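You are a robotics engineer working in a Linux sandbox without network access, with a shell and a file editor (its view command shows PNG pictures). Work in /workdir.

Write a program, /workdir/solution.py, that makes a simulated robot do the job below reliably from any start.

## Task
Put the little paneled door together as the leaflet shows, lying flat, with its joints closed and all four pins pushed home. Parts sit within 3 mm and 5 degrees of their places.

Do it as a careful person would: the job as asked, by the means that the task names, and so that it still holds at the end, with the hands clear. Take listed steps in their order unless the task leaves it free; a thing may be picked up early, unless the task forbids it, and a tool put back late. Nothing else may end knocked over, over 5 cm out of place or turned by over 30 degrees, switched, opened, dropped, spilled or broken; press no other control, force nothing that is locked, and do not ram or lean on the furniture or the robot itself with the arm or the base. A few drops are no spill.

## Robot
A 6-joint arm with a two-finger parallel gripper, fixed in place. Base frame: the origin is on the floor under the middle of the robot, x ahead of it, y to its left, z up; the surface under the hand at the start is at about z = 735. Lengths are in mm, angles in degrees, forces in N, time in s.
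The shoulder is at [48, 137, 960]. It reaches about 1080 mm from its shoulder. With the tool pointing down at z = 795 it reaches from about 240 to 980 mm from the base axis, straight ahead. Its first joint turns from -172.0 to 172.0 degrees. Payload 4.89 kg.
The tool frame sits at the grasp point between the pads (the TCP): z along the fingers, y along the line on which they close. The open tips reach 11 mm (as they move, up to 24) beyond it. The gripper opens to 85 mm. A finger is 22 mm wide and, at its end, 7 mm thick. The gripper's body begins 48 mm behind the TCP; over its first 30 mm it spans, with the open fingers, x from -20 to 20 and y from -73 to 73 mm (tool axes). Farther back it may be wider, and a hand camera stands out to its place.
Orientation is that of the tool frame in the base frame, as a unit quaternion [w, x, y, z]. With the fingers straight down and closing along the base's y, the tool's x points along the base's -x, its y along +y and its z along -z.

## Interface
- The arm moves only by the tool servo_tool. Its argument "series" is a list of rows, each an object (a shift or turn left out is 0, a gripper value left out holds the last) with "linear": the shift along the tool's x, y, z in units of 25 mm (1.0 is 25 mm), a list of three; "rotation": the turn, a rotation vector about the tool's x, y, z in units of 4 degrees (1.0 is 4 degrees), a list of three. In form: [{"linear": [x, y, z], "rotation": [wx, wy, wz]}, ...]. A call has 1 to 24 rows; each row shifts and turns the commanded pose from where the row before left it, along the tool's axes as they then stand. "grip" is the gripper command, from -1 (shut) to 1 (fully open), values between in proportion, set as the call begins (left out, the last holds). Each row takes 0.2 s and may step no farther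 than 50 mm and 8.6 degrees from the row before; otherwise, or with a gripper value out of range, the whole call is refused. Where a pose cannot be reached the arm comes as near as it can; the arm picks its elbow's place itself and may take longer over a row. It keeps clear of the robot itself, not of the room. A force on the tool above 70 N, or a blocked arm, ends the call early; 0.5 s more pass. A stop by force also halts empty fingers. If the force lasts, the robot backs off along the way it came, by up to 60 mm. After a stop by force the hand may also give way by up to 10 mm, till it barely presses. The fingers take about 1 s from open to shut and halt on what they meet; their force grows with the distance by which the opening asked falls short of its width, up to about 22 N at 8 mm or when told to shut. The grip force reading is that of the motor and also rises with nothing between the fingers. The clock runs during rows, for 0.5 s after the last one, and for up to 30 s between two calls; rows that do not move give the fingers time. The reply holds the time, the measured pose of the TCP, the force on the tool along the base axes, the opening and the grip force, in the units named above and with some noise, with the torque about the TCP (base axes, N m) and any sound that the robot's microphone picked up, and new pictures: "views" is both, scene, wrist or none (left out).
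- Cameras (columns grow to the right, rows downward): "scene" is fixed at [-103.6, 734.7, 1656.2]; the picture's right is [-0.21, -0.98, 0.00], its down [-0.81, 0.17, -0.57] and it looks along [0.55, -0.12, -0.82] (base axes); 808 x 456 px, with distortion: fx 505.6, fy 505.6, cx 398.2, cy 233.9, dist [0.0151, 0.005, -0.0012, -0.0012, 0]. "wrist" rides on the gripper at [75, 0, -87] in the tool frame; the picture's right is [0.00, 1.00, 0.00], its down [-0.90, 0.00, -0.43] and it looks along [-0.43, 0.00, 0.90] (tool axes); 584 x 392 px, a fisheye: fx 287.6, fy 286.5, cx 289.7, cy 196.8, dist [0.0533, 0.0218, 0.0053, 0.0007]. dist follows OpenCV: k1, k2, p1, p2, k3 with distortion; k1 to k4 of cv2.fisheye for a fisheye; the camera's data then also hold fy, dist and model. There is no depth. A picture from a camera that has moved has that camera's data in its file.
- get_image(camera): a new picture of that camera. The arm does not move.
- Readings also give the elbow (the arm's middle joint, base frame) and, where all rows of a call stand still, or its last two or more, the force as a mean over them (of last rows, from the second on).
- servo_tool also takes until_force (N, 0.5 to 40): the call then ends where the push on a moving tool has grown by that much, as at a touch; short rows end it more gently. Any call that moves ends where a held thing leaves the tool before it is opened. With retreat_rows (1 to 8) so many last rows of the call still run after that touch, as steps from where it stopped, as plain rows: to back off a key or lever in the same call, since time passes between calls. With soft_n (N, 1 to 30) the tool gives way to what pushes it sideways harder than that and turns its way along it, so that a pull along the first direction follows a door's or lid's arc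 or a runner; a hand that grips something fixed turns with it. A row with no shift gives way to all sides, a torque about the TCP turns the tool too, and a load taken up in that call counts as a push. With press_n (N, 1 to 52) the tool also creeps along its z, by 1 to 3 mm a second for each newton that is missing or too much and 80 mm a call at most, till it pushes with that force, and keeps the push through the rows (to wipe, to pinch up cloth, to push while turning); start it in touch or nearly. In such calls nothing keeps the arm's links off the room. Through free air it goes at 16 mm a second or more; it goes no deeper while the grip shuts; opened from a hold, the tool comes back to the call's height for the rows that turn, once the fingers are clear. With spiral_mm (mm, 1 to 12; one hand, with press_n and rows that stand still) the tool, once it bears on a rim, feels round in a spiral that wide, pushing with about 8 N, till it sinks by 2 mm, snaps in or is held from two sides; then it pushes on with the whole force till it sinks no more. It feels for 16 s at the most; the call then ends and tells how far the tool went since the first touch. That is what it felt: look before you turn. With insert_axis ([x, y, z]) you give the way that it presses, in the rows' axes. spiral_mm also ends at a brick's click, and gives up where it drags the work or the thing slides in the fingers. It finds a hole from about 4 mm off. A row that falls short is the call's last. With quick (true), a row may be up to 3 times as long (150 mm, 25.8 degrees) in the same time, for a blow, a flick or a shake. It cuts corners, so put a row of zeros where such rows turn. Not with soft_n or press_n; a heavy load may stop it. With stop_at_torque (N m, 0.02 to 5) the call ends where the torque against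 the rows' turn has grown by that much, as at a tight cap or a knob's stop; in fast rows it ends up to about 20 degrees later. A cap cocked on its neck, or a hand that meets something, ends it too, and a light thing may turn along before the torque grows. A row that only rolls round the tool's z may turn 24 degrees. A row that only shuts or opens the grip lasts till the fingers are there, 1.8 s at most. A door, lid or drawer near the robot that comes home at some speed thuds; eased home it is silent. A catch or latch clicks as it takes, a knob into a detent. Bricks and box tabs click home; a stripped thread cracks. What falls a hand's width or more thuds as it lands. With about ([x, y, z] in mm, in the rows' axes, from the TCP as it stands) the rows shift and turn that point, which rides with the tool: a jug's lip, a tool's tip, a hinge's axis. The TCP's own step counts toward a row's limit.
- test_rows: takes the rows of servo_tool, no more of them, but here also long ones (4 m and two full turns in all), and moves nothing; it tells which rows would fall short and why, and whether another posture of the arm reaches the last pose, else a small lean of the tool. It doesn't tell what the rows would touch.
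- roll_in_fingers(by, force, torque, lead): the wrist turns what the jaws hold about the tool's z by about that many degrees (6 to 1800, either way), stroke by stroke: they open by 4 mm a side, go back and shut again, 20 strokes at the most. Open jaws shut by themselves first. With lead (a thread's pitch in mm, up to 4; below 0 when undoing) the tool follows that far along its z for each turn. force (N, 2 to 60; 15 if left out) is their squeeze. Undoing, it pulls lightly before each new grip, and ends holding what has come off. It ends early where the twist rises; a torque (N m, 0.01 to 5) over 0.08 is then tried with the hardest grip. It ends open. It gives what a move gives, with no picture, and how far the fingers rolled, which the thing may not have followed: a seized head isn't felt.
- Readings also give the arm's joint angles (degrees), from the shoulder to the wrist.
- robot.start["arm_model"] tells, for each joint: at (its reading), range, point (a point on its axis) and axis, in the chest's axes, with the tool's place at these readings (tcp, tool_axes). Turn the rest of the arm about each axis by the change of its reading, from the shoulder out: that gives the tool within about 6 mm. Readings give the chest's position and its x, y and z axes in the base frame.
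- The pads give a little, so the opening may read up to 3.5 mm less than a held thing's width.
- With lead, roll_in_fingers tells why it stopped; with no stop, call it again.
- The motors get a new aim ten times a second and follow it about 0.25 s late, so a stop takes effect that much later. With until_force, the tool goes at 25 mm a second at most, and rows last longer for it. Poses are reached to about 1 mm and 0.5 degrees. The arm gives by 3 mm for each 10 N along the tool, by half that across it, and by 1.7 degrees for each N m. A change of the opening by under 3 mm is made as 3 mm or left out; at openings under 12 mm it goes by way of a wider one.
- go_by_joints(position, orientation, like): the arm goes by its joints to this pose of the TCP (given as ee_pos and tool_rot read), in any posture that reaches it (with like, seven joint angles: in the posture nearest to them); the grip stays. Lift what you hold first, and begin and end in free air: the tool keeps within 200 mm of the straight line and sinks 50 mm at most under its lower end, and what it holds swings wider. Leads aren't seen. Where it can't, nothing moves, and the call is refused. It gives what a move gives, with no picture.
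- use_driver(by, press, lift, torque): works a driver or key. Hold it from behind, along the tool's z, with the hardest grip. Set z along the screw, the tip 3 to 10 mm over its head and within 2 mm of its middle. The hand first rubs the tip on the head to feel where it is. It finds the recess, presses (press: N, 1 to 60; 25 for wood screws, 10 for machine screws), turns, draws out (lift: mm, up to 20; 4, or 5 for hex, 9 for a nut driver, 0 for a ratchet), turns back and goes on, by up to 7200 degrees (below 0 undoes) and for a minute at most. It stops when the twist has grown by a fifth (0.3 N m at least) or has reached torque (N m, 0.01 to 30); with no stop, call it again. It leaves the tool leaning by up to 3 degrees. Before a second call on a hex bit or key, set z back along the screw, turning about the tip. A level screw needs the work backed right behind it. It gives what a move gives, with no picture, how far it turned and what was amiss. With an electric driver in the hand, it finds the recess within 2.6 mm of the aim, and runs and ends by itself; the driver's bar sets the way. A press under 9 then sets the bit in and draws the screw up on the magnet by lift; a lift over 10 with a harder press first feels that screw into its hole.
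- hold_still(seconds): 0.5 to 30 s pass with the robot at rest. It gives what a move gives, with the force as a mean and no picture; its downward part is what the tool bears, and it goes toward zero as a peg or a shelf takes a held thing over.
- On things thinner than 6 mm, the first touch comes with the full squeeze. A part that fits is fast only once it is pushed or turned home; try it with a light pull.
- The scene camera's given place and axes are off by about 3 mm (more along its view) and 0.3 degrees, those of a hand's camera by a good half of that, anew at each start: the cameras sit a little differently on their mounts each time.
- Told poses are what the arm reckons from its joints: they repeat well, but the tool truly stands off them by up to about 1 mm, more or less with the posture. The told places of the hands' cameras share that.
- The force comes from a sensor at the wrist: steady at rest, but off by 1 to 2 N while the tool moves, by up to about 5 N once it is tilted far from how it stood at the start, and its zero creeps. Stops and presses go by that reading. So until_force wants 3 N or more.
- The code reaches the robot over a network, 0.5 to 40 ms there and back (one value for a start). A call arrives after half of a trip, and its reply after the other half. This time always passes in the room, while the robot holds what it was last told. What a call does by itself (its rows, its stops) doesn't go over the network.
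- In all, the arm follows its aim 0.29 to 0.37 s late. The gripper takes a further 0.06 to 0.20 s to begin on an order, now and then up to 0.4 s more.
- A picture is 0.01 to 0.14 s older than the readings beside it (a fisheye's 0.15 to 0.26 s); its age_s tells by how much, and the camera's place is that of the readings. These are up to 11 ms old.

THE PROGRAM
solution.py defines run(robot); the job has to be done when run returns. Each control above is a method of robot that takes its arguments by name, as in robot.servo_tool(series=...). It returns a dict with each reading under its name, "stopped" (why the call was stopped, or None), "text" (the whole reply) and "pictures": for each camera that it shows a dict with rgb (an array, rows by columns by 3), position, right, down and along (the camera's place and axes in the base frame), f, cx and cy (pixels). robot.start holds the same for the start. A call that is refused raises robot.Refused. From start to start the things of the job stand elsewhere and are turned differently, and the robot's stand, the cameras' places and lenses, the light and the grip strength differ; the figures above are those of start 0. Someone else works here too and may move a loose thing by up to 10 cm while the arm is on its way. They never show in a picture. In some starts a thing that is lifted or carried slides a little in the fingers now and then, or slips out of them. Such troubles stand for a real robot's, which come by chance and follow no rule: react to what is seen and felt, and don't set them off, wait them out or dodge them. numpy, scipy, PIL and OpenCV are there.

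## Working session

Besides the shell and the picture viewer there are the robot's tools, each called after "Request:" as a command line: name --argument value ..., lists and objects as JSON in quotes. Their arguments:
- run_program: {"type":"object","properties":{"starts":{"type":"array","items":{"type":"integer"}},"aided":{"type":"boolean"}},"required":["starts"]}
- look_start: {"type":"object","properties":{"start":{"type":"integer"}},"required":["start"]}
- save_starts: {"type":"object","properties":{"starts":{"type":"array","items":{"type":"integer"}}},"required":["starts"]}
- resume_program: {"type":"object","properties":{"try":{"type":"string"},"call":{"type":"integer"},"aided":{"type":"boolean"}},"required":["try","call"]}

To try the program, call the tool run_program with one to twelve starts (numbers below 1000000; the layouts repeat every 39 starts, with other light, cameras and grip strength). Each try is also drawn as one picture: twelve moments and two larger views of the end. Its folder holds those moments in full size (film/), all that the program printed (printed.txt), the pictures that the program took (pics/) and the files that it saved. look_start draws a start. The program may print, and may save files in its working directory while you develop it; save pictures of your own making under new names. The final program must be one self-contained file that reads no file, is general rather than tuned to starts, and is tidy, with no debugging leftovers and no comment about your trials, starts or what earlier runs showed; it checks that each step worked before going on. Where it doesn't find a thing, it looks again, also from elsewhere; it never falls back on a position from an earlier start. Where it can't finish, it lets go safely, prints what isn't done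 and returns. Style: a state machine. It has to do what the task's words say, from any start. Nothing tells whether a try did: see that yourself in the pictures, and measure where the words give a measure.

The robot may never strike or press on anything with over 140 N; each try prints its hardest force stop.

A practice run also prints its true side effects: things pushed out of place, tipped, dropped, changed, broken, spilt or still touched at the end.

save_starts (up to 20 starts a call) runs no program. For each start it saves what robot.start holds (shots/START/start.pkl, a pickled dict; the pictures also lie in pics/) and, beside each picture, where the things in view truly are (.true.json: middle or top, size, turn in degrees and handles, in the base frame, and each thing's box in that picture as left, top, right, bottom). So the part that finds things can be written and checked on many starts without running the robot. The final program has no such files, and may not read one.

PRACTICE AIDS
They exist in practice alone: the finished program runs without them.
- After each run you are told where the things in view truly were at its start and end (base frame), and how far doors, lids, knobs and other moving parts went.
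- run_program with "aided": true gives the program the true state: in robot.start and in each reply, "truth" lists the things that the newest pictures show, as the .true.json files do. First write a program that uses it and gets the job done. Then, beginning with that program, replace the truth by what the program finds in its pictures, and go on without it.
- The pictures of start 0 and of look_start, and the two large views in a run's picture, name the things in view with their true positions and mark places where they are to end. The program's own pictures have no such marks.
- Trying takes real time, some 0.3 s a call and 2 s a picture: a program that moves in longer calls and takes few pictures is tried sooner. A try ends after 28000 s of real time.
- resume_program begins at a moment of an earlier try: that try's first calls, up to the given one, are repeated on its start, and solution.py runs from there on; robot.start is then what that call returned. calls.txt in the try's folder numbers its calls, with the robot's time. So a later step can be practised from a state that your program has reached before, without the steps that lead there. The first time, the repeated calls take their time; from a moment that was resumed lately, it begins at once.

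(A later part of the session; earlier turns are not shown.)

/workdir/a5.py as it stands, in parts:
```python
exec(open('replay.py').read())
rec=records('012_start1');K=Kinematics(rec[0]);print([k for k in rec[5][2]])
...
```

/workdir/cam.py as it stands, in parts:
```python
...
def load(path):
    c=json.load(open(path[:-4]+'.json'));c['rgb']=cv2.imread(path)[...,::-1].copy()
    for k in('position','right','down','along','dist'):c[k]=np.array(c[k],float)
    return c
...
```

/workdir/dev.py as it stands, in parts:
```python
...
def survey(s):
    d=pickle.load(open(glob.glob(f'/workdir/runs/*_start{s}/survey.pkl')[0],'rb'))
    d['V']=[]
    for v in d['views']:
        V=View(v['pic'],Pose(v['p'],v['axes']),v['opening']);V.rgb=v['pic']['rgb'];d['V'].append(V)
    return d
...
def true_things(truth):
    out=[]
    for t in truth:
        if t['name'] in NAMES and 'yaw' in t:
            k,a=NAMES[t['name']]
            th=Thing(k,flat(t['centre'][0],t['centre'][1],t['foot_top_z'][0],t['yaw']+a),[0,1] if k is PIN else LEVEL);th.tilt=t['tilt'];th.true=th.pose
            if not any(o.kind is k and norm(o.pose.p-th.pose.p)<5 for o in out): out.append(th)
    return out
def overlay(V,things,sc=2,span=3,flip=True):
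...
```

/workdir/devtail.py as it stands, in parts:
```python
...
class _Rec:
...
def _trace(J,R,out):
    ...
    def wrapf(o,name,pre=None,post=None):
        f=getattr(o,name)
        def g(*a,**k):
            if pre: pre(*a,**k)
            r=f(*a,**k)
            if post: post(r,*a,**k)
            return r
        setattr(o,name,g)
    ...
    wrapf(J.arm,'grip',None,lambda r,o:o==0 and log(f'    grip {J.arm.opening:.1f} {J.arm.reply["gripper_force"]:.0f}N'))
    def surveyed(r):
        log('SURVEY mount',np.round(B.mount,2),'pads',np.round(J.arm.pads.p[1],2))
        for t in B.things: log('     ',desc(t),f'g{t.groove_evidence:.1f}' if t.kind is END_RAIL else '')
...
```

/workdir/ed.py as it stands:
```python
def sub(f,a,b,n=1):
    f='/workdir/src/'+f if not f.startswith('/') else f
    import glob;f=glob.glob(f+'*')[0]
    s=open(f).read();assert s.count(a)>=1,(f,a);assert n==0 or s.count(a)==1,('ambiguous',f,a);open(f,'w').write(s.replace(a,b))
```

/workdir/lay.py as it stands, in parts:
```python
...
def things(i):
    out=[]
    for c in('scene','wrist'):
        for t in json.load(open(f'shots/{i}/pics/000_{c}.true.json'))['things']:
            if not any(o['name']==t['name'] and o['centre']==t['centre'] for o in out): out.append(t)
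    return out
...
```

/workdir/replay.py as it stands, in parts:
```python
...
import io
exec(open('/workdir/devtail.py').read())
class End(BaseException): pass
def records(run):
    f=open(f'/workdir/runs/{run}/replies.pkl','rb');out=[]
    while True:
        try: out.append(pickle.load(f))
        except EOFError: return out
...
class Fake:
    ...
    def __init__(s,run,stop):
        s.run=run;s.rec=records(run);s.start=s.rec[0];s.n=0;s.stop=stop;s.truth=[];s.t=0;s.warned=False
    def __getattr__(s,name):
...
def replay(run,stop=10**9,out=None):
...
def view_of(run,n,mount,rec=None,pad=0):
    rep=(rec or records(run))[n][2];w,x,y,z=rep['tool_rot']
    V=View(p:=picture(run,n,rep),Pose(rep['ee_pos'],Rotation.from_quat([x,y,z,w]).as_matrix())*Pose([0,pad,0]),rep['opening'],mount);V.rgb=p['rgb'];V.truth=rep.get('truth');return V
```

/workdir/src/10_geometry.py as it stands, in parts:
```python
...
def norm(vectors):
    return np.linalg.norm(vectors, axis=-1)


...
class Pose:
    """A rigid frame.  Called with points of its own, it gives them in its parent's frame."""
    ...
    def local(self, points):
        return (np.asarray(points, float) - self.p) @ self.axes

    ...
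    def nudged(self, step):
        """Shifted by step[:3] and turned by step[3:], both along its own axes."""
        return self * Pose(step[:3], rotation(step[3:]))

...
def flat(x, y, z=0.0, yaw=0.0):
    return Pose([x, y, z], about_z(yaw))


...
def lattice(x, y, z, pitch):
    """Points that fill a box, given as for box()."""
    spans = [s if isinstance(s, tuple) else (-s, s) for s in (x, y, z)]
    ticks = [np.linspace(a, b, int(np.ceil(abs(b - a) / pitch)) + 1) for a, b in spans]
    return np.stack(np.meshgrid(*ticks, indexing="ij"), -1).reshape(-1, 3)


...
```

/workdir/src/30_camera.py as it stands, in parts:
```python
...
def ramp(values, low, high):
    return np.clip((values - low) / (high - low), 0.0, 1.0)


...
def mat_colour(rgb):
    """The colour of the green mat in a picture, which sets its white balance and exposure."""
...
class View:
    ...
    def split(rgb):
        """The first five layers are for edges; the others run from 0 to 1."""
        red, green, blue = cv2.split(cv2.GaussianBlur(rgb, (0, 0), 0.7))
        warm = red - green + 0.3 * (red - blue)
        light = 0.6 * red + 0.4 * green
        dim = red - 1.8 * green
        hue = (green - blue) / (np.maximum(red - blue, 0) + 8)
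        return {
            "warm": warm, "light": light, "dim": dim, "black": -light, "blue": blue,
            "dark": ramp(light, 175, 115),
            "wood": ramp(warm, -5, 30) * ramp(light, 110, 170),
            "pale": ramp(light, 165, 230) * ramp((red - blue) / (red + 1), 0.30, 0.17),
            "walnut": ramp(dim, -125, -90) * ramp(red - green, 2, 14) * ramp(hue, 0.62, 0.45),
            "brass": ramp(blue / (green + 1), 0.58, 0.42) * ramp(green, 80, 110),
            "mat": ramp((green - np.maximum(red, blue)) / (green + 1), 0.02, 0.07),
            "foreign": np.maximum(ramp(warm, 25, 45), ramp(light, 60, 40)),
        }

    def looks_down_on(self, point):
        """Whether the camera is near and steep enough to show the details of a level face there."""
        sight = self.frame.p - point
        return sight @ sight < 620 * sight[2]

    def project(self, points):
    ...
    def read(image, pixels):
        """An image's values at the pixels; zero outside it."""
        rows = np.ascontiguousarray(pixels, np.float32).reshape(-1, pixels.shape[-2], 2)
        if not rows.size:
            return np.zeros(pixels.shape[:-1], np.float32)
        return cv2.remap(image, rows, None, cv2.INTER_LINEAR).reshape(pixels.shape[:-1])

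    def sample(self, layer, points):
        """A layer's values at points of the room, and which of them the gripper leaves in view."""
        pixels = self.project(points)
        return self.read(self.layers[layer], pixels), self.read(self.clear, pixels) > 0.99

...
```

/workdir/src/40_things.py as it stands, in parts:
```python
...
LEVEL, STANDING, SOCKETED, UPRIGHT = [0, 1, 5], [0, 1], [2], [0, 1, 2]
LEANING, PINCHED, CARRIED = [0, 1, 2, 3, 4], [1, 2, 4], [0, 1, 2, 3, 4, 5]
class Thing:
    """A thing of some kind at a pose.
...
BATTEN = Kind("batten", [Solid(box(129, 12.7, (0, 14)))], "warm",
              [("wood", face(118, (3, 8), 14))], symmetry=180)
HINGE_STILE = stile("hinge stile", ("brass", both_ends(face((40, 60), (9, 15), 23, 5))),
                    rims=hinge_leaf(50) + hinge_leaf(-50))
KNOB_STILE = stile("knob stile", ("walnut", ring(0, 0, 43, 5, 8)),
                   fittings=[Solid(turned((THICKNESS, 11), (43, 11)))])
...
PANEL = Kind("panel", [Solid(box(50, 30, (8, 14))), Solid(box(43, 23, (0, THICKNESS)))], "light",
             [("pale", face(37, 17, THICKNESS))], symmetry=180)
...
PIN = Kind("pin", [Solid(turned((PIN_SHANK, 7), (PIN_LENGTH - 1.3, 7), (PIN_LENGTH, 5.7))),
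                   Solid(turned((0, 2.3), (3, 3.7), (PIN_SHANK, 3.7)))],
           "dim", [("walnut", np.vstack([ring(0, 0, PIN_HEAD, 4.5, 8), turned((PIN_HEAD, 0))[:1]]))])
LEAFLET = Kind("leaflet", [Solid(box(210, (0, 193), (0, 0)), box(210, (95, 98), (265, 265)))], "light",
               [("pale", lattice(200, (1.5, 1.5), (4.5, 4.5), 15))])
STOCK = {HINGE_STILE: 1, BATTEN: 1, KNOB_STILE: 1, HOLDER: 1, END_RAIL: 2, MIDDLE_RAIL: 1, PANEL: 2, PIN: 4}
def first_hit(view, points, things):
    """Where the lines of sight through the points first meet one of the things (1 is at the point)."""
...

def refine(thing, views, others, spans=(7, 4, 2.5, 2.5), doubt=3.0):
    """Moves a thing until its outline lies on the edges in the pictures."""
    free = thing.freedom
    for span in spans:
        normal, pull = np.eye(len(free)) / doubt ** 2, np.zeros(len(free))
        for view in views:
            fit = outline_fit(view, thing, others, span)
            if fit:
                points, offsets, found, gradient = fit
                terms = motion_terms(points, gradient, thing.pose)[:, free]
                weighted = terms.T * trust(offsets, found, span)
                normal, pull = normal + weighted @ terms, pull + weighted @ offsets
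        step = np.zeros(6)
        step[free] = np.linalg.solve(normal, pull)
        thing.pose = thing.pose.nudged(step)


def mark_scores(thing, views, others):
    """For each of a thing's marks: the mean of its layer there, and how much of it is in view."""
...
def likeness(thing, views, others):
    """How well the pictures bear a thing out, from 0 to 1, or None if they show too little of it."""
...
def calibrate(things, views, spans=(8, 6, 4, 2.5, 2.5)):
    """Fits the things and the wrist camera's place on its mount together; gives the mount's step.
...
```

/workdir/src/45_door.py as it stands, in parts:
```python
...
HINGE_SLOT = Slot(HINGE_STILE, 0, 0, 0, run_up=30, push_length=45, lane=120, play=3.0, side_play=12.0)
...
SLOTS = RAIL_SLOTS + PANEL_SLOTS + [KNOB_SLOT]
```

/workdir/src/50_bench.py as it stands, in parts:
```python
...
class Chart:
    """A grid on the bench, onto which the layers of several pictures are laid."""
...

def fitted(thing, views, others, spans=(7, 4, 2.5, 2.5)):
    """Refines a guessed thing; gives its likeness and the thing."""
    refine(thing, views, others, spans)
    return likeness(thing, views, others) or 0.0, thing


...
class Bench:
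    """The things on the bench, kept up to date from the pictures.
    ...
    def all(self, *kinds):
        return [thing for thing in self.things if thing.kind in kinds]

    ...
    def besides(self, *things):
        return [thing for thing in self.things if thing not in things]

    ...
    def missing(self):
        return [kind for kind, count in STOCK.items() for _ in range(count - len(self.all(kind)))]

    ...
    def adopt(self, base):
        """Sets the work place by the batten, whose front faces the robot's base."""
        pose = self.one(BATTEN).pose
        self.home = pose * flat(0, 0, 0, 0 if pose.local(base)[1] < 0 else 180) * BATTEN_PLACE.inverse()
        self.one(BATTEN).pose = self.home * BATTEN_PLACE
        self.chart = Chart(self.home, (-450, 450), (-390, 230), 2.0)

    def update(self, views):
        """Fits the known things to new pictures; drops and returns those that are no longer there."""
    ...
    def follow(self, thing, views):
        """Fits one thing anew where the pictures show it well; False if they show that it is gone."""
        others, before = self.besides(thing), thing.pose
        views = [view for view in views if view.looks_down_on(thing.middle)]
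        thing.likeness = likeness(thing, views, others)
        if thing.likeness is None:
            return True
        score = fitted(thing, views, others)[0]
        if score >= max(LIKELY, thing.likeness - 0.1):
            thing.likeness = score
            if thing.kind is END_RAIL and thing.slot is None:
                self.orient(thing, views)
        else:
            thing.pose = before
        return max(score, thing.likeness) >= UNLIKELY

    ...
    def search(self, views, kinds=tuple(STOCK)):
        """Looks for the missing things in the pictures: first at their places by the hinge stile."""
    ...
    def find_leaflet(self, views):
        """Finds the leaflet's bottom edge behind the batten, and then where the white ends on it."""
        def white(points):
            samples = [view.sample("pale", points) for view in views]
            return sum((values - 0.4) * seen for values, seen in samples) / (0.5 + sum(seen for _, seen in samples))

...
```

View /workdir/runs/013_start1/film.png

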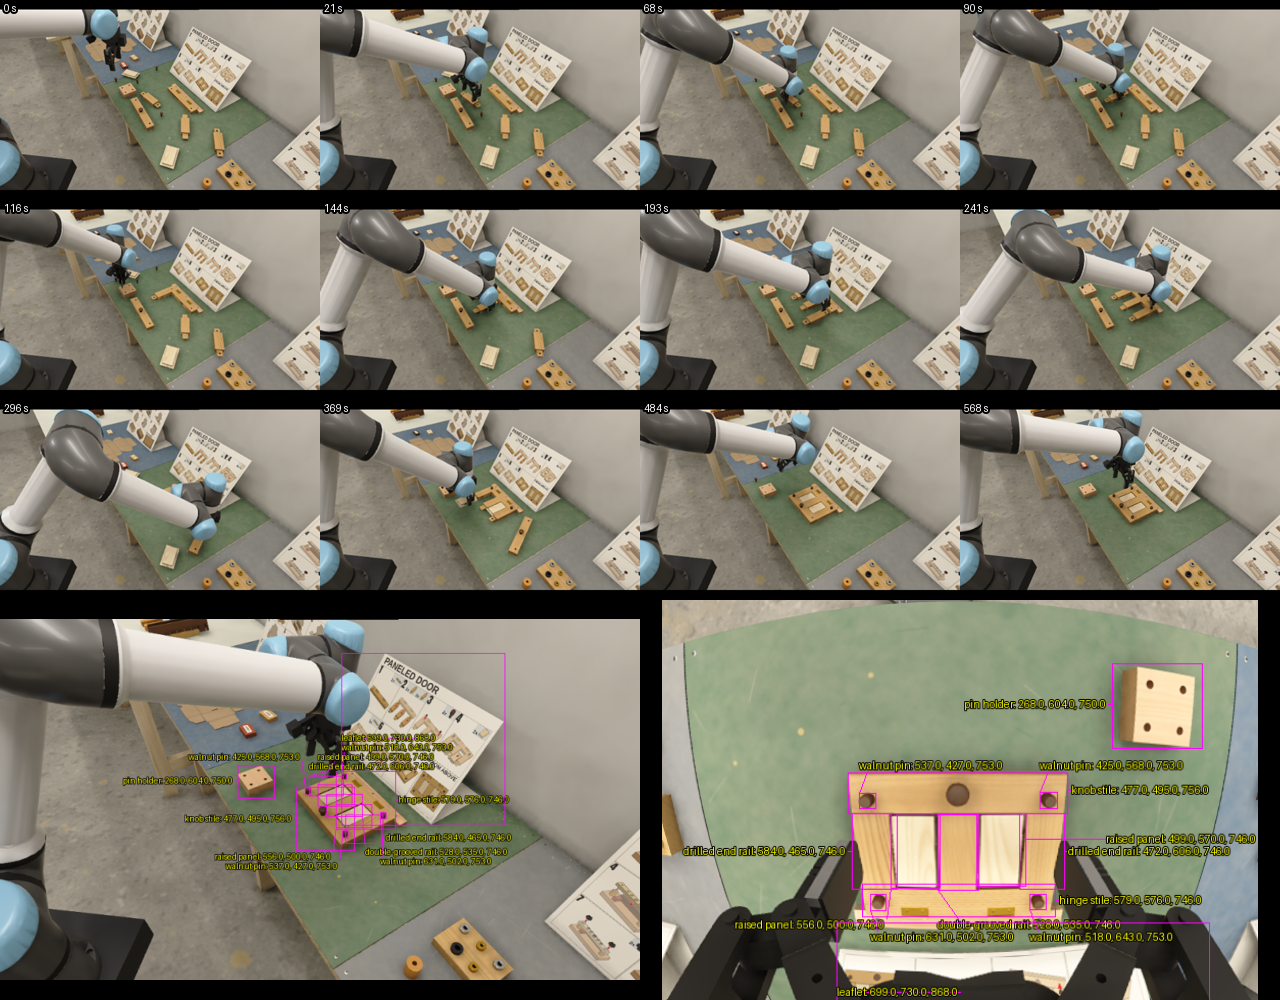

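```bash
cd /workdir; grep -v "move ok\|   grip\|^.\{10\}      " runs/013_start1/trace.txt | grep "load\|GONE\|SETB\|knob\|END\|SURV" | cut -c1-200; grep -A9 "SLIDE knob" runs/013_start1/trace.txt| cut -c1-200; echo; grep  "load\|GONE\|SETB\|panel\|END\|SURV" runs/013_start11/trace.txt | cut -c1-200 | head -36
```

```text
 22   57s SURVEY mount [ 0.43  0.7  -0.36 -0.12 -0.06 -0.06] pads 1.23
 30   74s   load L0.71>0.97 step [ 1.3 -0.  -0.1] [ 0.2  0.7 -0.1] true [(0.0, 0, array([1.2, 1.6]))]
 54  115s   load L0.88>0.95 step [-0.   0.5  1.1] [-0.  -2.9 -0. ] true [(0.0, 1, array([ 0.7, -0.6]))]
 70  140s   load L0.77>0.96 step [-1.  -0.1 -0.3] [-0.2 -0.4 -0.2] true [(0.0, 0, array([-0.9, -0.9]))]
 94  183s   load L0.91>0.92 step [ 0.6  0.1 -0.7] [ 0.1 -0.2  0.3] true [(-1.0, 0, array([ 1. , -1.5]))]
118  225s   load L1.00>1.00 step [-0.   0.3  0.9] [-0.  -3.1 -0. ] true [(0.0, 1, array([ 0.9, -0.9]))]
138  258s   load L0.92>1.00 step [-0.  -0.3  0.3] [ 0.   2.9 -0. ] true [(0.0, 1, array([ 1. , -1.4]))]
152  278s CARRY knob stile(-25.8,-236.1,175.2d) L- err[-0.8,-1.1,-0.4d] turn100 lean0 op42 cost0 -> (240,-62)
154  282s   look knob stile(-26.6,-236.3,175.1d) L1.00 err[-1.6,-1.3,-0.5d]
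160  293s   load L0.72>0.86 step [-1.7  0.4 -1.1] [ 0.1 -0.2  0. ] true [(-1.0, 0, array([-2.2, -1.3]))]
165  301s   look knob stile(240.5,-64.0,120.1d) L1.00 err[-0.8,-0.7,0.5d]
173  316s   load L0.52>0.51 step [-0.  -0.1 -2.3] [0.2 0.9 0.1] true [(-1.0, 0, array([-0. , -1.1]))]
205  370s   load L0.46>0.42 step [ 1.3  0.1 -3.2] [-0.5  0.9  0. ] true [(-1.0, 1, array([ 1.4, -0.6]))]
229  409s CARRY knob stile(240.4,-64.2,120.1d) L1.00 err[-0.9,-0.9,0.5d] turn30 lean0 op42 cost1 -> (2,-172)
231  413s   look knob stile(240.7,-63.9,120.1d) L1.00 err[-0.5,-0.6,0.5d]
237  424s   load L1.00>1.00 step [ 0.1 -0.7 -0.8] [-0.1  0.1 -0.2] true [(0.0, 0, array([-1.2, -1.8]))]
242  433s   look knob stile(2.6,-171.7,-179.7d) L1.00 err[-1.3,-0.5,-0.3d]
242  433s SLIDE knob stile(2.6,-171.7,-179.7d) L1.00 err[-1.3,-0.5,-0.3d] turn90 lean0 op42 cost0 -> (0,-129)
244  435s   look knob stile(2.7,-172.0,-179.7d) L1.00 err[-1.2,-0.9,-0.3d]
253  450s   look knob stile(0.7,-129.4,-179.9d) L1.00 err[-1.1,-0.7,-0.4d] SET
261  466s   load L0.91>1.00 step [-0.   0.2  0. ] [-0.  -2.5 -0. ] true [(0.0, 0, array([ 0.4, -0.8]))]
267  474s   GONE pin(90.4,-7.2,z2.0,t0) L0.12 err[-1.6,-3.6,z0.0] SET
267  474s SETBACK <run_path>.Setback: the pin is not where it was @ ['fit_pins', 'bring', 'plug', 'look']
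281  500s SURVEY mount [ 0.43  0.7  -0.36 -0.12 -0.06 -0.06] pads 1.23
301  546s   load L0.83>1.00 step [ 0.  -0.2 -1.6] [ 0.  -1.4  0. ] true [(0.0, 1, array([-0.2, -1. ]))]
317  568s END cpu 46
242  433s SLIDE knob stile(2.6,-171.7,-179.7d) L1.00 err[-1.3,-0.5,-0.3d] turn90 lean0 op42 cost0 -> (0,-129)
244  435s   look knob stile(2.7,-172.0,-179.7d) L1.00 err[-1.2,-0.9,-0.3d]
246  440s     move ok miss [-0.1 -0.4 -0.1] F [ 0.  0. -0.] op42.4
247  441s     grip 21.6 22N
248  442s     move ok miss [0.2 0.3 0.2] F [ 1.  0. -1.] op21.6
249  445s     move STOP stopped in row 8: the force on the tool  miss [ 0.2 -3.1  0. ] F [ 0. -1. -0.] op21.6
253  450s   look knob stile(0.7,-129.4,-179.9d) L1.00 err[-1.1,-0.7,-0.4d] SET
253  450s PLUG pin(-236.3,-246.7,z10.3,t0) L- err[-1.1,-0.9,z0.3] turn112 lean0 op34 cost4 -> (-89,-125)
255  455s   look pin(-236.7,-247.0,z10.1,t0) L1.00 err[-1.5,-1.3,z0.1]
257  460s     move ok miss [-0.2  0.2  0.3] F [ 0. -0. -0.] op33.5

 19   46s SURVEY mount [ 0.38  0.09  1.32 -0.21 -0.13 -0.16] pads -0.19
 19   46s       panel(203.3,-202.0,107.2d) L0.73 err[0.7,-1.6,-0.3d] 
 19   46s       panel(-237.7,67.4,20.7d) L- err[0.1,-1.1,0.3d] 
 27   59s   load L1.00>0.96 step [-0.4  0.1 -0.1] [-0.2 -0.9  0.1] true [(-1.0, 0, array([1.1, 0.2]))]
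 51  100s   load L0.82>0.94 step [-0.7  0.6 -0.7] [0.2 0.2 0.2] true [(0.0, 0, array([-1.4,  0.1]))]
 65  129s   load L0.60>0.96 step [-1.7  0.  -0.5] [-0.1 -0.6 -0.3] true [(-1.0, 0, array([-0.1, -0.2]))]
 89  169s   load L0.68>0.79 step [-0.  -0.  -0.9] [ 0.  -1.1  0. ] true [(-1.0, 1, array([ 1.2, -0.4]))]
106  201s   load L0.46>0.95 step [ 2.6  0.  -0.1] [-0.1  0.5 -0.2] true [(0.0, 0, array([ 1.5, -0.6]))]
130  240s   load L0.81>0.97 step [ 0.  -0.3 -1.7] [ 0.  -0.5 -0. ] true [(0.0, 1, array([0.6, 0.7]))]
152  274s   load L1.00>1.00 step [-0.  -0.1  0.7] [ 0. -2. -0.] true [(-1.0, 1, array([2.3, 0.1]))]
172  306s   load L0.00>0.00 step [-1.5 -2.2 -1.4] [ 0.  -0.2  0.2] true [(0.0, 0, array([-0.6, -2.2]))]
177  314s CARRY panel(202.4,-202.0,107.1d) L- err[-0.2,-1.6,-0.4d] turn107 lean0 op80 cost1 -> (44,-197)
179  317s   look panel(202.8,-201.6,107.1d) L1.00 err[0.2,-1.2,-0.3d]
185  328s   load L0.45>0.45 step [-0.2  0.1 -2.1] [-0.1  0.8  0.1] true [(-1.0, 0, array([ 1.1, -0. ]))]
190  336s   look panel(44.0,-196.8,89.5d) L0.74 err[0.5,-0.4,0.0d]
190  336s SLIDE panel(44.0,-196.8,89.5d) L0.74 err[0.5,-0.4,0.0d] turn89 lean0 op80 cost5 -> (45,-140)
192  338s   look panel(43.9,-196.7,89.4d) L0.92 err[0.4,-0.2,-0.1d]
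201  351s   look panel(45.7,-141.3,89.8d) L0.79 err[0.9,-1.3,0.3d]
201  351s PUSH panel(45.7,-141.3,89.8d) L0.79 err[0.9,-1.3,0.3d] lean0 d77.3 op19.999999999999993
209  366s   look panel(46.8,-65.3,89.6d) L0.67 err[1.4,-1.5,0.2d] SET
209  366s PUSH panel(-237.2,67.0,21.4d) L- err[0.7,-1.5,0.9d] lean24 d70.0 op36
217  382s   GONE panel(-211.5,1.4,21.4d) L0.26 err[-0.4,-1.0,-0.1d]
217  382s SETBACK <run_path>.Setback: the panel is not where it was @ ['bring', 'rake', 'push', 'look']
231  409s SURVEY mount [ 0.38  0.09  1.32 -0.21 -0.13 -0.16] pads -0.19
231  409s       panel(46.6,-65.3,90.0d) L0.95 err[1.1,-1.5,0.5d] SET 
231  409s       panel(-210.0,0.0,21.3d) L0.92 err[1.1,-2.4,-0.2d] 
231  409s CARRY panel(-210.0,0.0,21.3d) L0.92 err[1.1,-2.4,-0.2d] turn21 lean0 op80 cost2 -> (-45,-196)
233  418s SETBACK <run_path>.Setback: the panel is not where it was @ ['bring', 'carry', 'take', 'look']
247  445s SURVEY mount [ 0.38  0.09  1.32 -0.21 -0.13 -0.16] pads -0.19
247  445s       panel(46.4,-65.2,89.7d) L0.99 err[1.0,-1.4,0.3d] SET 
247  445s       panel(-210.2,0.1,21.1d) L0.92 err[0.9,-2.3,-0.4d] 
247  445s CARRY panel(-210.2,0.1,21.1d) L0.92 err[0.9,-2.3,-0.4d] turn21 lean0 op80 cost2 -> (-45,-196)
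249  452s SETBACK <run_path>.Setback: the panel is not where it was @ ['bring', 'carry', 'take', 'look']
263  479s SURVEY mount [ 0.38  0.09  1.32 -0.21 -0.13 -0.16] pads -0.19
263  479s       panel(46.7,-65.2,89.8d) L0.99 err[1.3,-1.4,0.3d] SET 
263  479s       panel(-210.3,0.2,21.3d) L0.92 err[0.8,-2.2,-0.1d] 
```

```bash
cd /workdir && python3 - <<'E'
exec(open('ed.py').read())
sub('/workdir/devtail.py','''    def surveyed(r):''','''    snaps=open(getattr(R,'snapfile','snaps.pkl'),'wb')
    def snap(r):
        if B.leaflet is None: return
        ts=B.things;sl=[HINGE_SLOT]+SLOTS
        _pickle.dump((R.n,B.mount,J.arm.pads.p[1],[(t.kind.name,t.pose.p,t.pose.axes,t.freedom,sl.index(t.slot) if t.slot in sl else bool(t.slot) and 99 or None,(ts.index(t.socket[0]),t.socket[1]) if t.socket and t.socket[0] in ts else None) for t in ts],
            (B.home.p,B.home.axes),(B.leaflet.pose.p,B.leaflet.pose.axes),W.grasp and W.grasp.thing in ts and (ts.index(W.grasp.thing),W.held.p,W.held.axes)),snaps);snaps.flush()
    wrapf(W,'view',None,snap)
    def surveyed(r):''')
sub('/workdir/replay.py',"s.warned=False","s.snapfile=f'/workdir/runs/{run}/snaps.pkl' if stop>=10**9 else '/dev/null'")
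open('replay.py','a').write('''
def snaps(run):
    f=open(f'/workdir/runs/{run}/snaps.pkl','rb');out={}
    while True:
        try: s=pickle.load(f);out[s[0]]=s
        except EOFError: return out
def restore(run,n,rec=None,sn=None):
    """bench as it was just before the picture of call n, and that view"""
    _,mount,pad,ts,home,leaf,held=(sn or snaps(run))[n];B=Bench();K={k.name:k for k in STOCK};sl=[HINGE_SLOT]+SLOTS
    fr={tuple(f):f for f in (LEVEL,STANDING,SOCKETED,UPRIGHT,LEANING)}
    B.things=[Thing(K[t[0]],Pose(t[1],t[2]),fr.get(tuple(t[3]),t[3])) for t in ts]
    for th,t in zip(B.things,ts):
        th.socket=t[5] and (B.things[t[5][0]],t[5][1]);th.slot=None if t[4] is None else th.socket if t[4]==99 else sl[t[4]]
    B.mount=mount;B.home=Pose(*home);B.leaflet=Thing(LEAFLET,Pose(*leaf));B.chart=Chart(B.home,(-450,450),(-390,230),2.0)
    V=view_of(run,n,mount,rec,pad);B.held=None
    if held: B.held=B.things[held[0]];B.held.pose=V.tool*Pose(held[1],held[2])
    return B,V
def grid(ims,cols=2,sc=.8):
    ims=[cv2.resize(i,None,fx=sc,fy=sc,interpolation=cv2.INTER_AREA) for i in ims];ims+=[0*ims[0]]*(-len(ims)%cols)
    cv2.imwrite('/workdir/v/a.png',np.vstack([np.hstack(ims[i:i+cols]) for i in range(0,len(ims),cols)]))
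''')
E
export OMP_NUM_THREADS=1 OPENBLAS_NUM_THREADS=1
for r in 013_start1 013_start11; do python3 -c "exec(open('replay.py').read());replay('$r')" >/dev/null & done; wait
cat > a6.py <<'E'
exec(open('replay.py').read())
ims=[]
for run,n,k in (('013_start1',267,HINGE_STILE),('013_start11',217,PANEL),('013_start11',233,PANEL),('013_start11',172,KNOB_STILE)):
    B,V=restore(run,n)
    for t in B.all(k):
        o=B.besides(t);print(n,B.home.local(t.pose.p),likeness(t,[V],o),np.round(mark_scores(t,[V],o),2).tolist(),fitted(t,[V],o)[0],B.home.local(t.pose.p))
    ims.append(overlay(V,B.things))
grid(ims)
E
python3 a6.py
```

```text
267 [0.59 0.42 0.  ] 0.9411764705882353 [[1.0, 0.55], [1.0, 0.5], [0.0, 0.0]] 0.95 [ 0.51 -0.27  0.  ]
217 [ 46.82 -65.34   0.  ] None [[0.61, 0.36]] 0.0 [ 46.82 -65.34   0.  ]
217 [-211.52    1.41    0.  ] 0.2562533060709635 [[0.18, 1.0]] 0.24657769521077474 [-210.62    0.69    0.  ]
233 [ 46.58 -65.31   0.  ] None [[1.0, 0.04]] 0.0 [ 46.58 -65.31   0.  ]
233 [-209.99    0.05    0.  ] 0.48821642557779943 [[0.35, 1.0]] 0.4816514036390516 [-210.29    0.64    0.  ]
172 [243.49 -79.34  55.45] None [[1.0, 0.43], [0.69, 1.0], [1.0, 0.5]] 0.0 [245.13 -78.95  55.44]
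```

View /workdir/v/a.png

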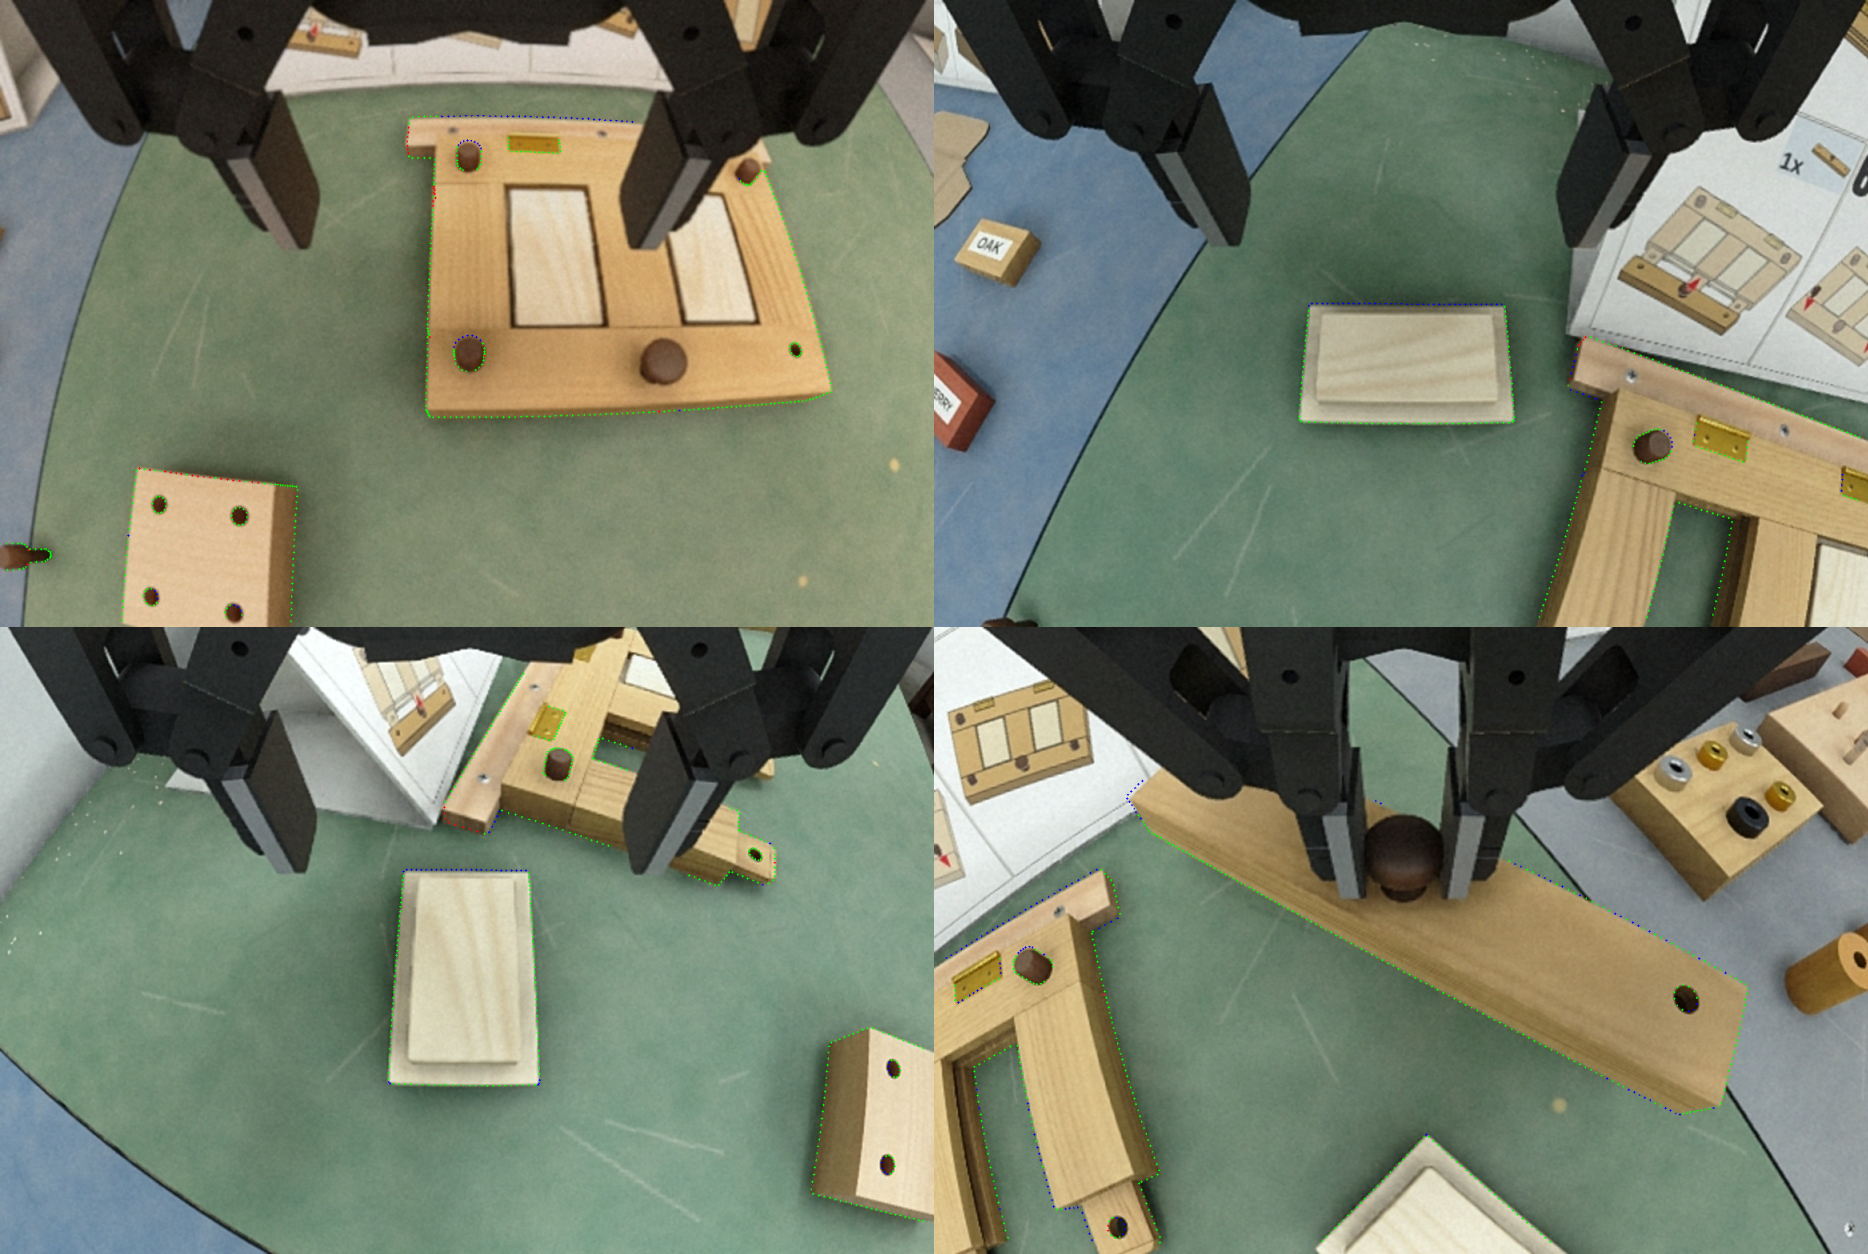

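```bash
cd /workdir && export OMP_NUM_THREADS=1 OPENBLAS_NUM_THREADS=1; cat > a7.py <<'E'
exec(open('replay.py').read())
for run in ('013_start1','013_start11'):
    rec=records(run);sn=snaps(run);rows=[]
    for n in sn:
        if sn[n][1] is None: continue
        B,V=restore(run,n,rec,sn);m=mat_colour(V.rgb.astype(np.float32))
        for t in B.all(PANEL):
            P=t.pose(t.kind.marks[0][1]);px=V.project(P);ok=(V.read(V.clear,px)>.99)&(first_hit(V,P,B.besides(t))>.995)
            if ok.mean()>.5 and V.looks_down_on(t.middle):
                c=np.array([V.read(V.rgb[...,i].astype(np.float32),px)[ok].mean() for i in range(3)])
                rows.append([n,m[1],m[0]/m[1],m[2]/m[1],c[1],c[0]/c[1],c[2]/c[1],c[1]/m[1],mark_scores(t,[V],B.besides(t))[0][0]])
    rows=np.array(rows);print(run);print(np.percentile(rows,[0,10,50,90,100],axis=0)[:,1:]);print(rows[np.argsort(rows[:,-1])[:6]])
E
python3 a7.py
```

```text
013_start1
[[119.04   0.91   0.78 141.67   1.05   0.79   1.19   0.33]
 [127.61   0.92   0.78 182.75   1.05   0.8    1.34   0.62]
 [137.88   0.93   0.79 202.05   1.09   0.86   1.44   0.98]
 [147.41   0.94   0.8  217.29   1.12   0.89   1.62   1.  ]
 [148.64   0.94   0.8  223.19   1.15   0.9    1.78   1.  ]]
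[[205.   119.04   0.92   0.78 141.67   1.15   0.79   1.19   0.33]
 [173.   132.36   0.93   0.79 157.97   1.14   0.79   1.19   0.37]
 [229.   141.12   0.92   0.79 188.9    1.13   0.8    1.34   0.54]
 [199.   133.84   0.92   0.79 184.31   1.13   0.8    1.38   0.58]
 [210.   136.96   0.93   0.79 183.39   1.13   0.8    1.34   0.61]
 [197.   136.68   0.93   0.79 184.62   1.12   0.8    1.35   0.62]]
013_start11
[[123.84   0.8    0.84 178.68   0.98   0.85   1.23   0.18]
 [139.96   0.81   0.85 207.62   0.99   0.86   1.36   0.36]
 [157.76   0.83   0.86 235.28   1.     0.92   1.46   0.9 ]
 [172.46   0.84   0.86 252.67   1.03   0.94   1.64   0.98]
 [180.6    0.84   0.87 254.13   1.04   0.98   1.68   1.  ]]
[[217.   124.4    0.8    0.84 178.68   1.04   0.85   1.44   0.18]
 [185.   157.76   0.82   0.85 193.45   1.03   0.86   1.23   0.32]
 [233.   152.96   0.81   0.86 210.92   1.03   0.86   1.38   0.35]
 [249.   156.36   0.81   0.86 214.56   1.03   0.86   1.37   0.36]
 [265.   156.68   0.82   0.86 214.97   1.03   0.86   1.37   0.36]
 [297.   162.6    0.82   0.86 223.12   1.03   0.86   1.37   0.36]]
```

```bash
cd /workdir && python3 - <<'E'
exec(open('ed.py').read())
sub('30','''            "pale": ramp(light, 165, 230) * ramp((red - blue) / (red + 1), 0.30, 0.17),
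''','''            "pale": ramp(light, 150, 205) * ramp(saturation, 0.38, 0.26),
            "white": ramp(light, 165, 230) * ramp(saturation, 0.30, 0.17),
''')
sub('30','''        hue = (green''','''        saturation = (red - blue) / (red + 1)
        hue = (green''')
sub('40','''[("pale", lattice(200''','''[("white", lattice(200''')
sub('50','''view.sample("pale", points)''','''view.sample("white", points)''')
sub('40','''def refine(thing, views, others, spans=(7, 4, 2.5, 2.5), doubt=3.0):
    """Moves a thing until its outline lies on the edges in the pictures."""
    free = thing.freedom
    for span in spans:
        normal, pull = np.eye(len(free)) / doubt ** 2, np.zeros(len(free))
''','''def refine(thing, views, others, spans, doubt):
    """Moves a thing until its outline lies on the edges in the pictures.

    doubt is how far, in mm, its ends may be from where they are thought to be.
    """
    free = thing.freedom
    stiffness = (np.repeat([1.0, np.radians(thing.kind.size.max())], 3)[free] / doubt) ** 2
    moved = np.zeros(6)
    for span in spans:
        normal, pull = np.diag(stiffness), -stiffness * moved[free]
''')
sub('40','''        thing.pose = thing.pose.nudged(step)


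def mark_scores''','''        thing.pose, moved = thing.pose.nudged(step), moved + step


def mark_scores''')
sub('50','''def fitted(thing, views, others, spans=(7, 4, 2.5, 2.5)):
    """Refines a guessed thing; gives its likeness and the thing."""
    refine(thing, views, others, spans)''','''def fitted(thing, views, others, spans=(7, 4, 2.5, 2.5), doubt=5.0):
    """Refines a guessed thing; gives its likeness and the thing."""
    refine(thing, views, others, spans, doubt)''')
sub('50','''score = fitted(thing, views, others)[0]''','''score = fitted(thing, views, others, doubt=0.5 if thing.slot else 1.5)[0]''')
E
cat > t13.py <<'E'
"""offline search on the saved surveys"""
exec(open('dev.py').read())
for s in [int(a) for a in sys.argv[1:]]:
    d=survey(s);V=d['V'];t0=time.time();B=Bench();T=true_things([t for v in d['views'] for t in v['truth']])
    S=[t for t in T if t.kind is HINGE_STILE][0]
    B.chart=Chart(S.pose*flat(20,-100,0,7),(-450,450),(-400,400),2.0);B.search(V[:1],[HINGE_STILE,BATTEN])
    if not B.all(BATTEN): print(s,'no batten');continue
    B.adopt([60,0,0]);B.search(V,[k for k in STOCK if k is not PIN]);B.mount=calibrate(B.things,V);B.adopt([60,0,0]);B.update(V);B.search(V);B.find_leaflet(V)
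    e=[min((norm(t.pose.p[:2]-o.pose.p[:2]) for o in T if o.kind is t.kind),default=0) for t in B.things]
    print(s,[k.name for k in B.missing()],'maxerr %.1f'%max(e),'minL %.2f'%min(t.likeness or 1 for t in B.things),'leaf',B.leaflet and B.home.local(B.leaflet.pose.p)[:2].round(),'%.0fs'%(time.time()-t0),flush=True)
E
cat > a8.py <<'E'
"""follow benchmark on recorded runs: lowest likeness and largest moves"""
exec(open('replay.py').read())
for run in sys.argv[1:]:
    rec=records(run);sn=snaps(run);rows=[]
    for n in sn:
        if sn[n][1] is None: continue
        B,V=restore(run,n,rec,sn)
        if B.held: continue
        before={t:t.pose for t in B.things};B.update([V])
        for t,p in before.items():
            if t.likeness is not None: rows.append((round(float(t.likeness),2),round(norm(t.pose(t.kind.bulk)-p(t.kind.bulk)).max(),1) if t.kind is not PIN else round(norm(t.pose.p-p.p),1),n,t.kind.name,'S'*bool(t.slot)))
    print(run,len(rows));print(' low',[tuple(map(str,r)) for r in sorted(rows)[:10]]);print(' moved',[tuple(map(str,r)) for r in sorted(rows,key=lambda r:-r[1])[:10]])
E
export OMP_NUM_THREADS=1 OPENBLAS_NUM_THREADS=1; python3 -c "
import pickle,glob;d=pickle.load(open(glob.glob('runs/*_start0/survey.pkl')[0],'rb'));print(d.keys(),d['views'][0].keys())"; (python3 a8.py 013_start1 013_start11 | tr -d "'" &  python3 t13.py 0 6 8 9 10 12 17 22 23 32 34 37 43 69; wait)
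```

```text
dict_keys(['views', 'start', 'truth', 'lay']) dict_keys(['pic', 'p', 'axes', 'opening'])
013_start1 245
 low [(0.24, 0.0, 242, panel, S), (0.41, 2.9, 275, pin, S), (0.6, 0.2, 244, panel, S), (0.68, 0.8, 221, panel, ), (0.74, 0.5, 315, pin, S), (0.76, 1.8, 231, pin, S), (0.78, 0.3, 275, hinge stile, S), (0.78, 0.5, 315, hinge stile, S), (0.78, 2.8, 271, pin, S), (0.8, 1.4, 24, pin, )]
 moved [(0.41, 2.9, 275, pin, S), (0.81, 2.8, 269, pin, S), (0.78, 2.8, 271, pin, S), (0.92, 2.8, 273, pin, S), (0.82, 2.5, 242, pin, S), (0.83, 1.8, 88, panel, ), (0.76, 1.8, 231, pin, S), (1.0, 1.6, 35, end rail, ), (1.0, 1.6, 165, knob stile, ), (1.0, 1.6, 273, pin, )]
013_start11 440
 low [(0.66, 0.0, 59, panel, ), (0.72, 0.4, 45, panel, ), (0.73, 0.3, 19, panel, ), (0.73, 0.5, 201, knob stile, ), (0.78, 0.4, 124, panel, ), (0.79, 0.6, 201, panel, ), (0.83, 1.2, 21, panel, ), (0.88, 0.0, 34, panel, ), (0.88, 0.7, 209, knob stile, ), (0.88, 1.9, 32, panel, )]
 moved [(1.0, 2.8, 111, end rail, ), (1.0, 2.8, 177, knob stile, ), (1.0, 2.2, 70, end rail, ), (0.88, 1.9, 32, panel, ), (0.97, 1.7, 158, panel, ), (1.0, 1.6, 209, panel, S), (1.0, 1.6, 227, pin, S), (1.0, 1.5, 219, pin, S), (1.0, 1.5, 223, pin, S), (1.0, 1.4, 221, pin, S)]Traceback (most recent call last):
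  File "/workdir/t13.py", line 4, in <module>
    d=survey(s);V=d['V'];t0=time.time();B=Bench();T=true_things([t for v in d['views'] for t in v['truth']])
                                                                                                ~^^^^^^^^^
KeyError: 'truth'
```

```bash
cd /workdir && export OMP_NUM_THREADS=1 OPENBLAS_NUM_THREADS=1; sed -i "s/true_things(\[t for v in d\['views'\] for t in v\['truth'\]\])/true_things(d['truth'] if isinstance(d['truth'],list) and isinstance(d['truth'][0],dict) else sum(d['truth'],[]))/" t13.py
cat > a6.py <<'E'
exec(open('replay.py').read())
ims=[]
for a in sys.argv[1:]:
    run,n,k=a.split(':');n=int(n);k=globals()[k]
    B,V=restore(run,n)
    for t in B.all(k):
        o=B.besides(t);p=B.home.local(t.pose.p);print(n,p,likeness(t,[V],o),np.round(mark_scores(t,[V],o),2).tolist())
    if not B.held: B.update([V])
    ims.append(overlay(V,B.things))
grid(ims)
E
(python3 a6.py 013_start1:242:PANEL 013_start1:221:PANEL 013_start1:315:HINGE_STILE 013_start11:59:PANEL & python3 t13.py 0 6 8 9 10 12 17 22 23 32 34 37 43 69; wait)
```

```text
242 [-44.46 -65.3    0.  ] 0.23529411764705882 [[1.0, 1.0]]
242 [ 47.54 -63.86   0.  ] 1.0 [[1.0, 1.0]]
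221 [ -44.74 -140.06    0.  ] 0.696969696969697 [[0.98, 1.0]]
221 [ 47.54 -63.92   0.  ] None [[1.0, 0.27]]
315 [ 0.55 -0.64  0.  ] 0.7962962962962963 [[1.0, 1.0], [1.0, 1.0], [0.0, 0.0]]
59 [ 203.28 -202.66    0.  ] 0.6621621621621622 [[1.0, 0.51]]
59 [-238.06   67.44    0.  ] None [[1.0, 0.02]]
0 [] maxerr 1.6 minL 0.97 leaf [-28.  82.] 12s
6 [] maxerr 2.2 minL 0.97 leaf [30. 87.] 12s
8 [] maxerr 2.2 minL 0.96 leaf [-39.  66.] 11s
9 [] maxerr 2.0 minL 0.93 leaf [ 40. 101.] 11s
10 [] maxerr 1.7 minL 0.87 leaf [56. 79.] 10s
12 [] maxerr 3.6 minL 0.96 leaf [ -1. 113.] 11s
17 [] maxerr 2.0 minL 0.97 leaf [-48.  80.] 12s
22 [] maxerr 9.5 minL 0.88 leaf [-36. 100.] 12s
23 [] maxerr 1.8 minL 0.95 leaf [-33.  77.] 12s
32 [] maxerr 1.1 minL 0.92 leaf [-121.  101.] 12s
34 [] maxerr 2.2 minL 0.90 leaf [19. 94.] 11s
37 [] maxerr 17.4 minL 0.76 leaf [-57. 112.] 13s
43 [] maxerr 2.0 minL 0.93 leaf [-104.  106.] 11s
69 [] maxerr 1.6 minL 0.96 leaf [66. 87.] 11s
```

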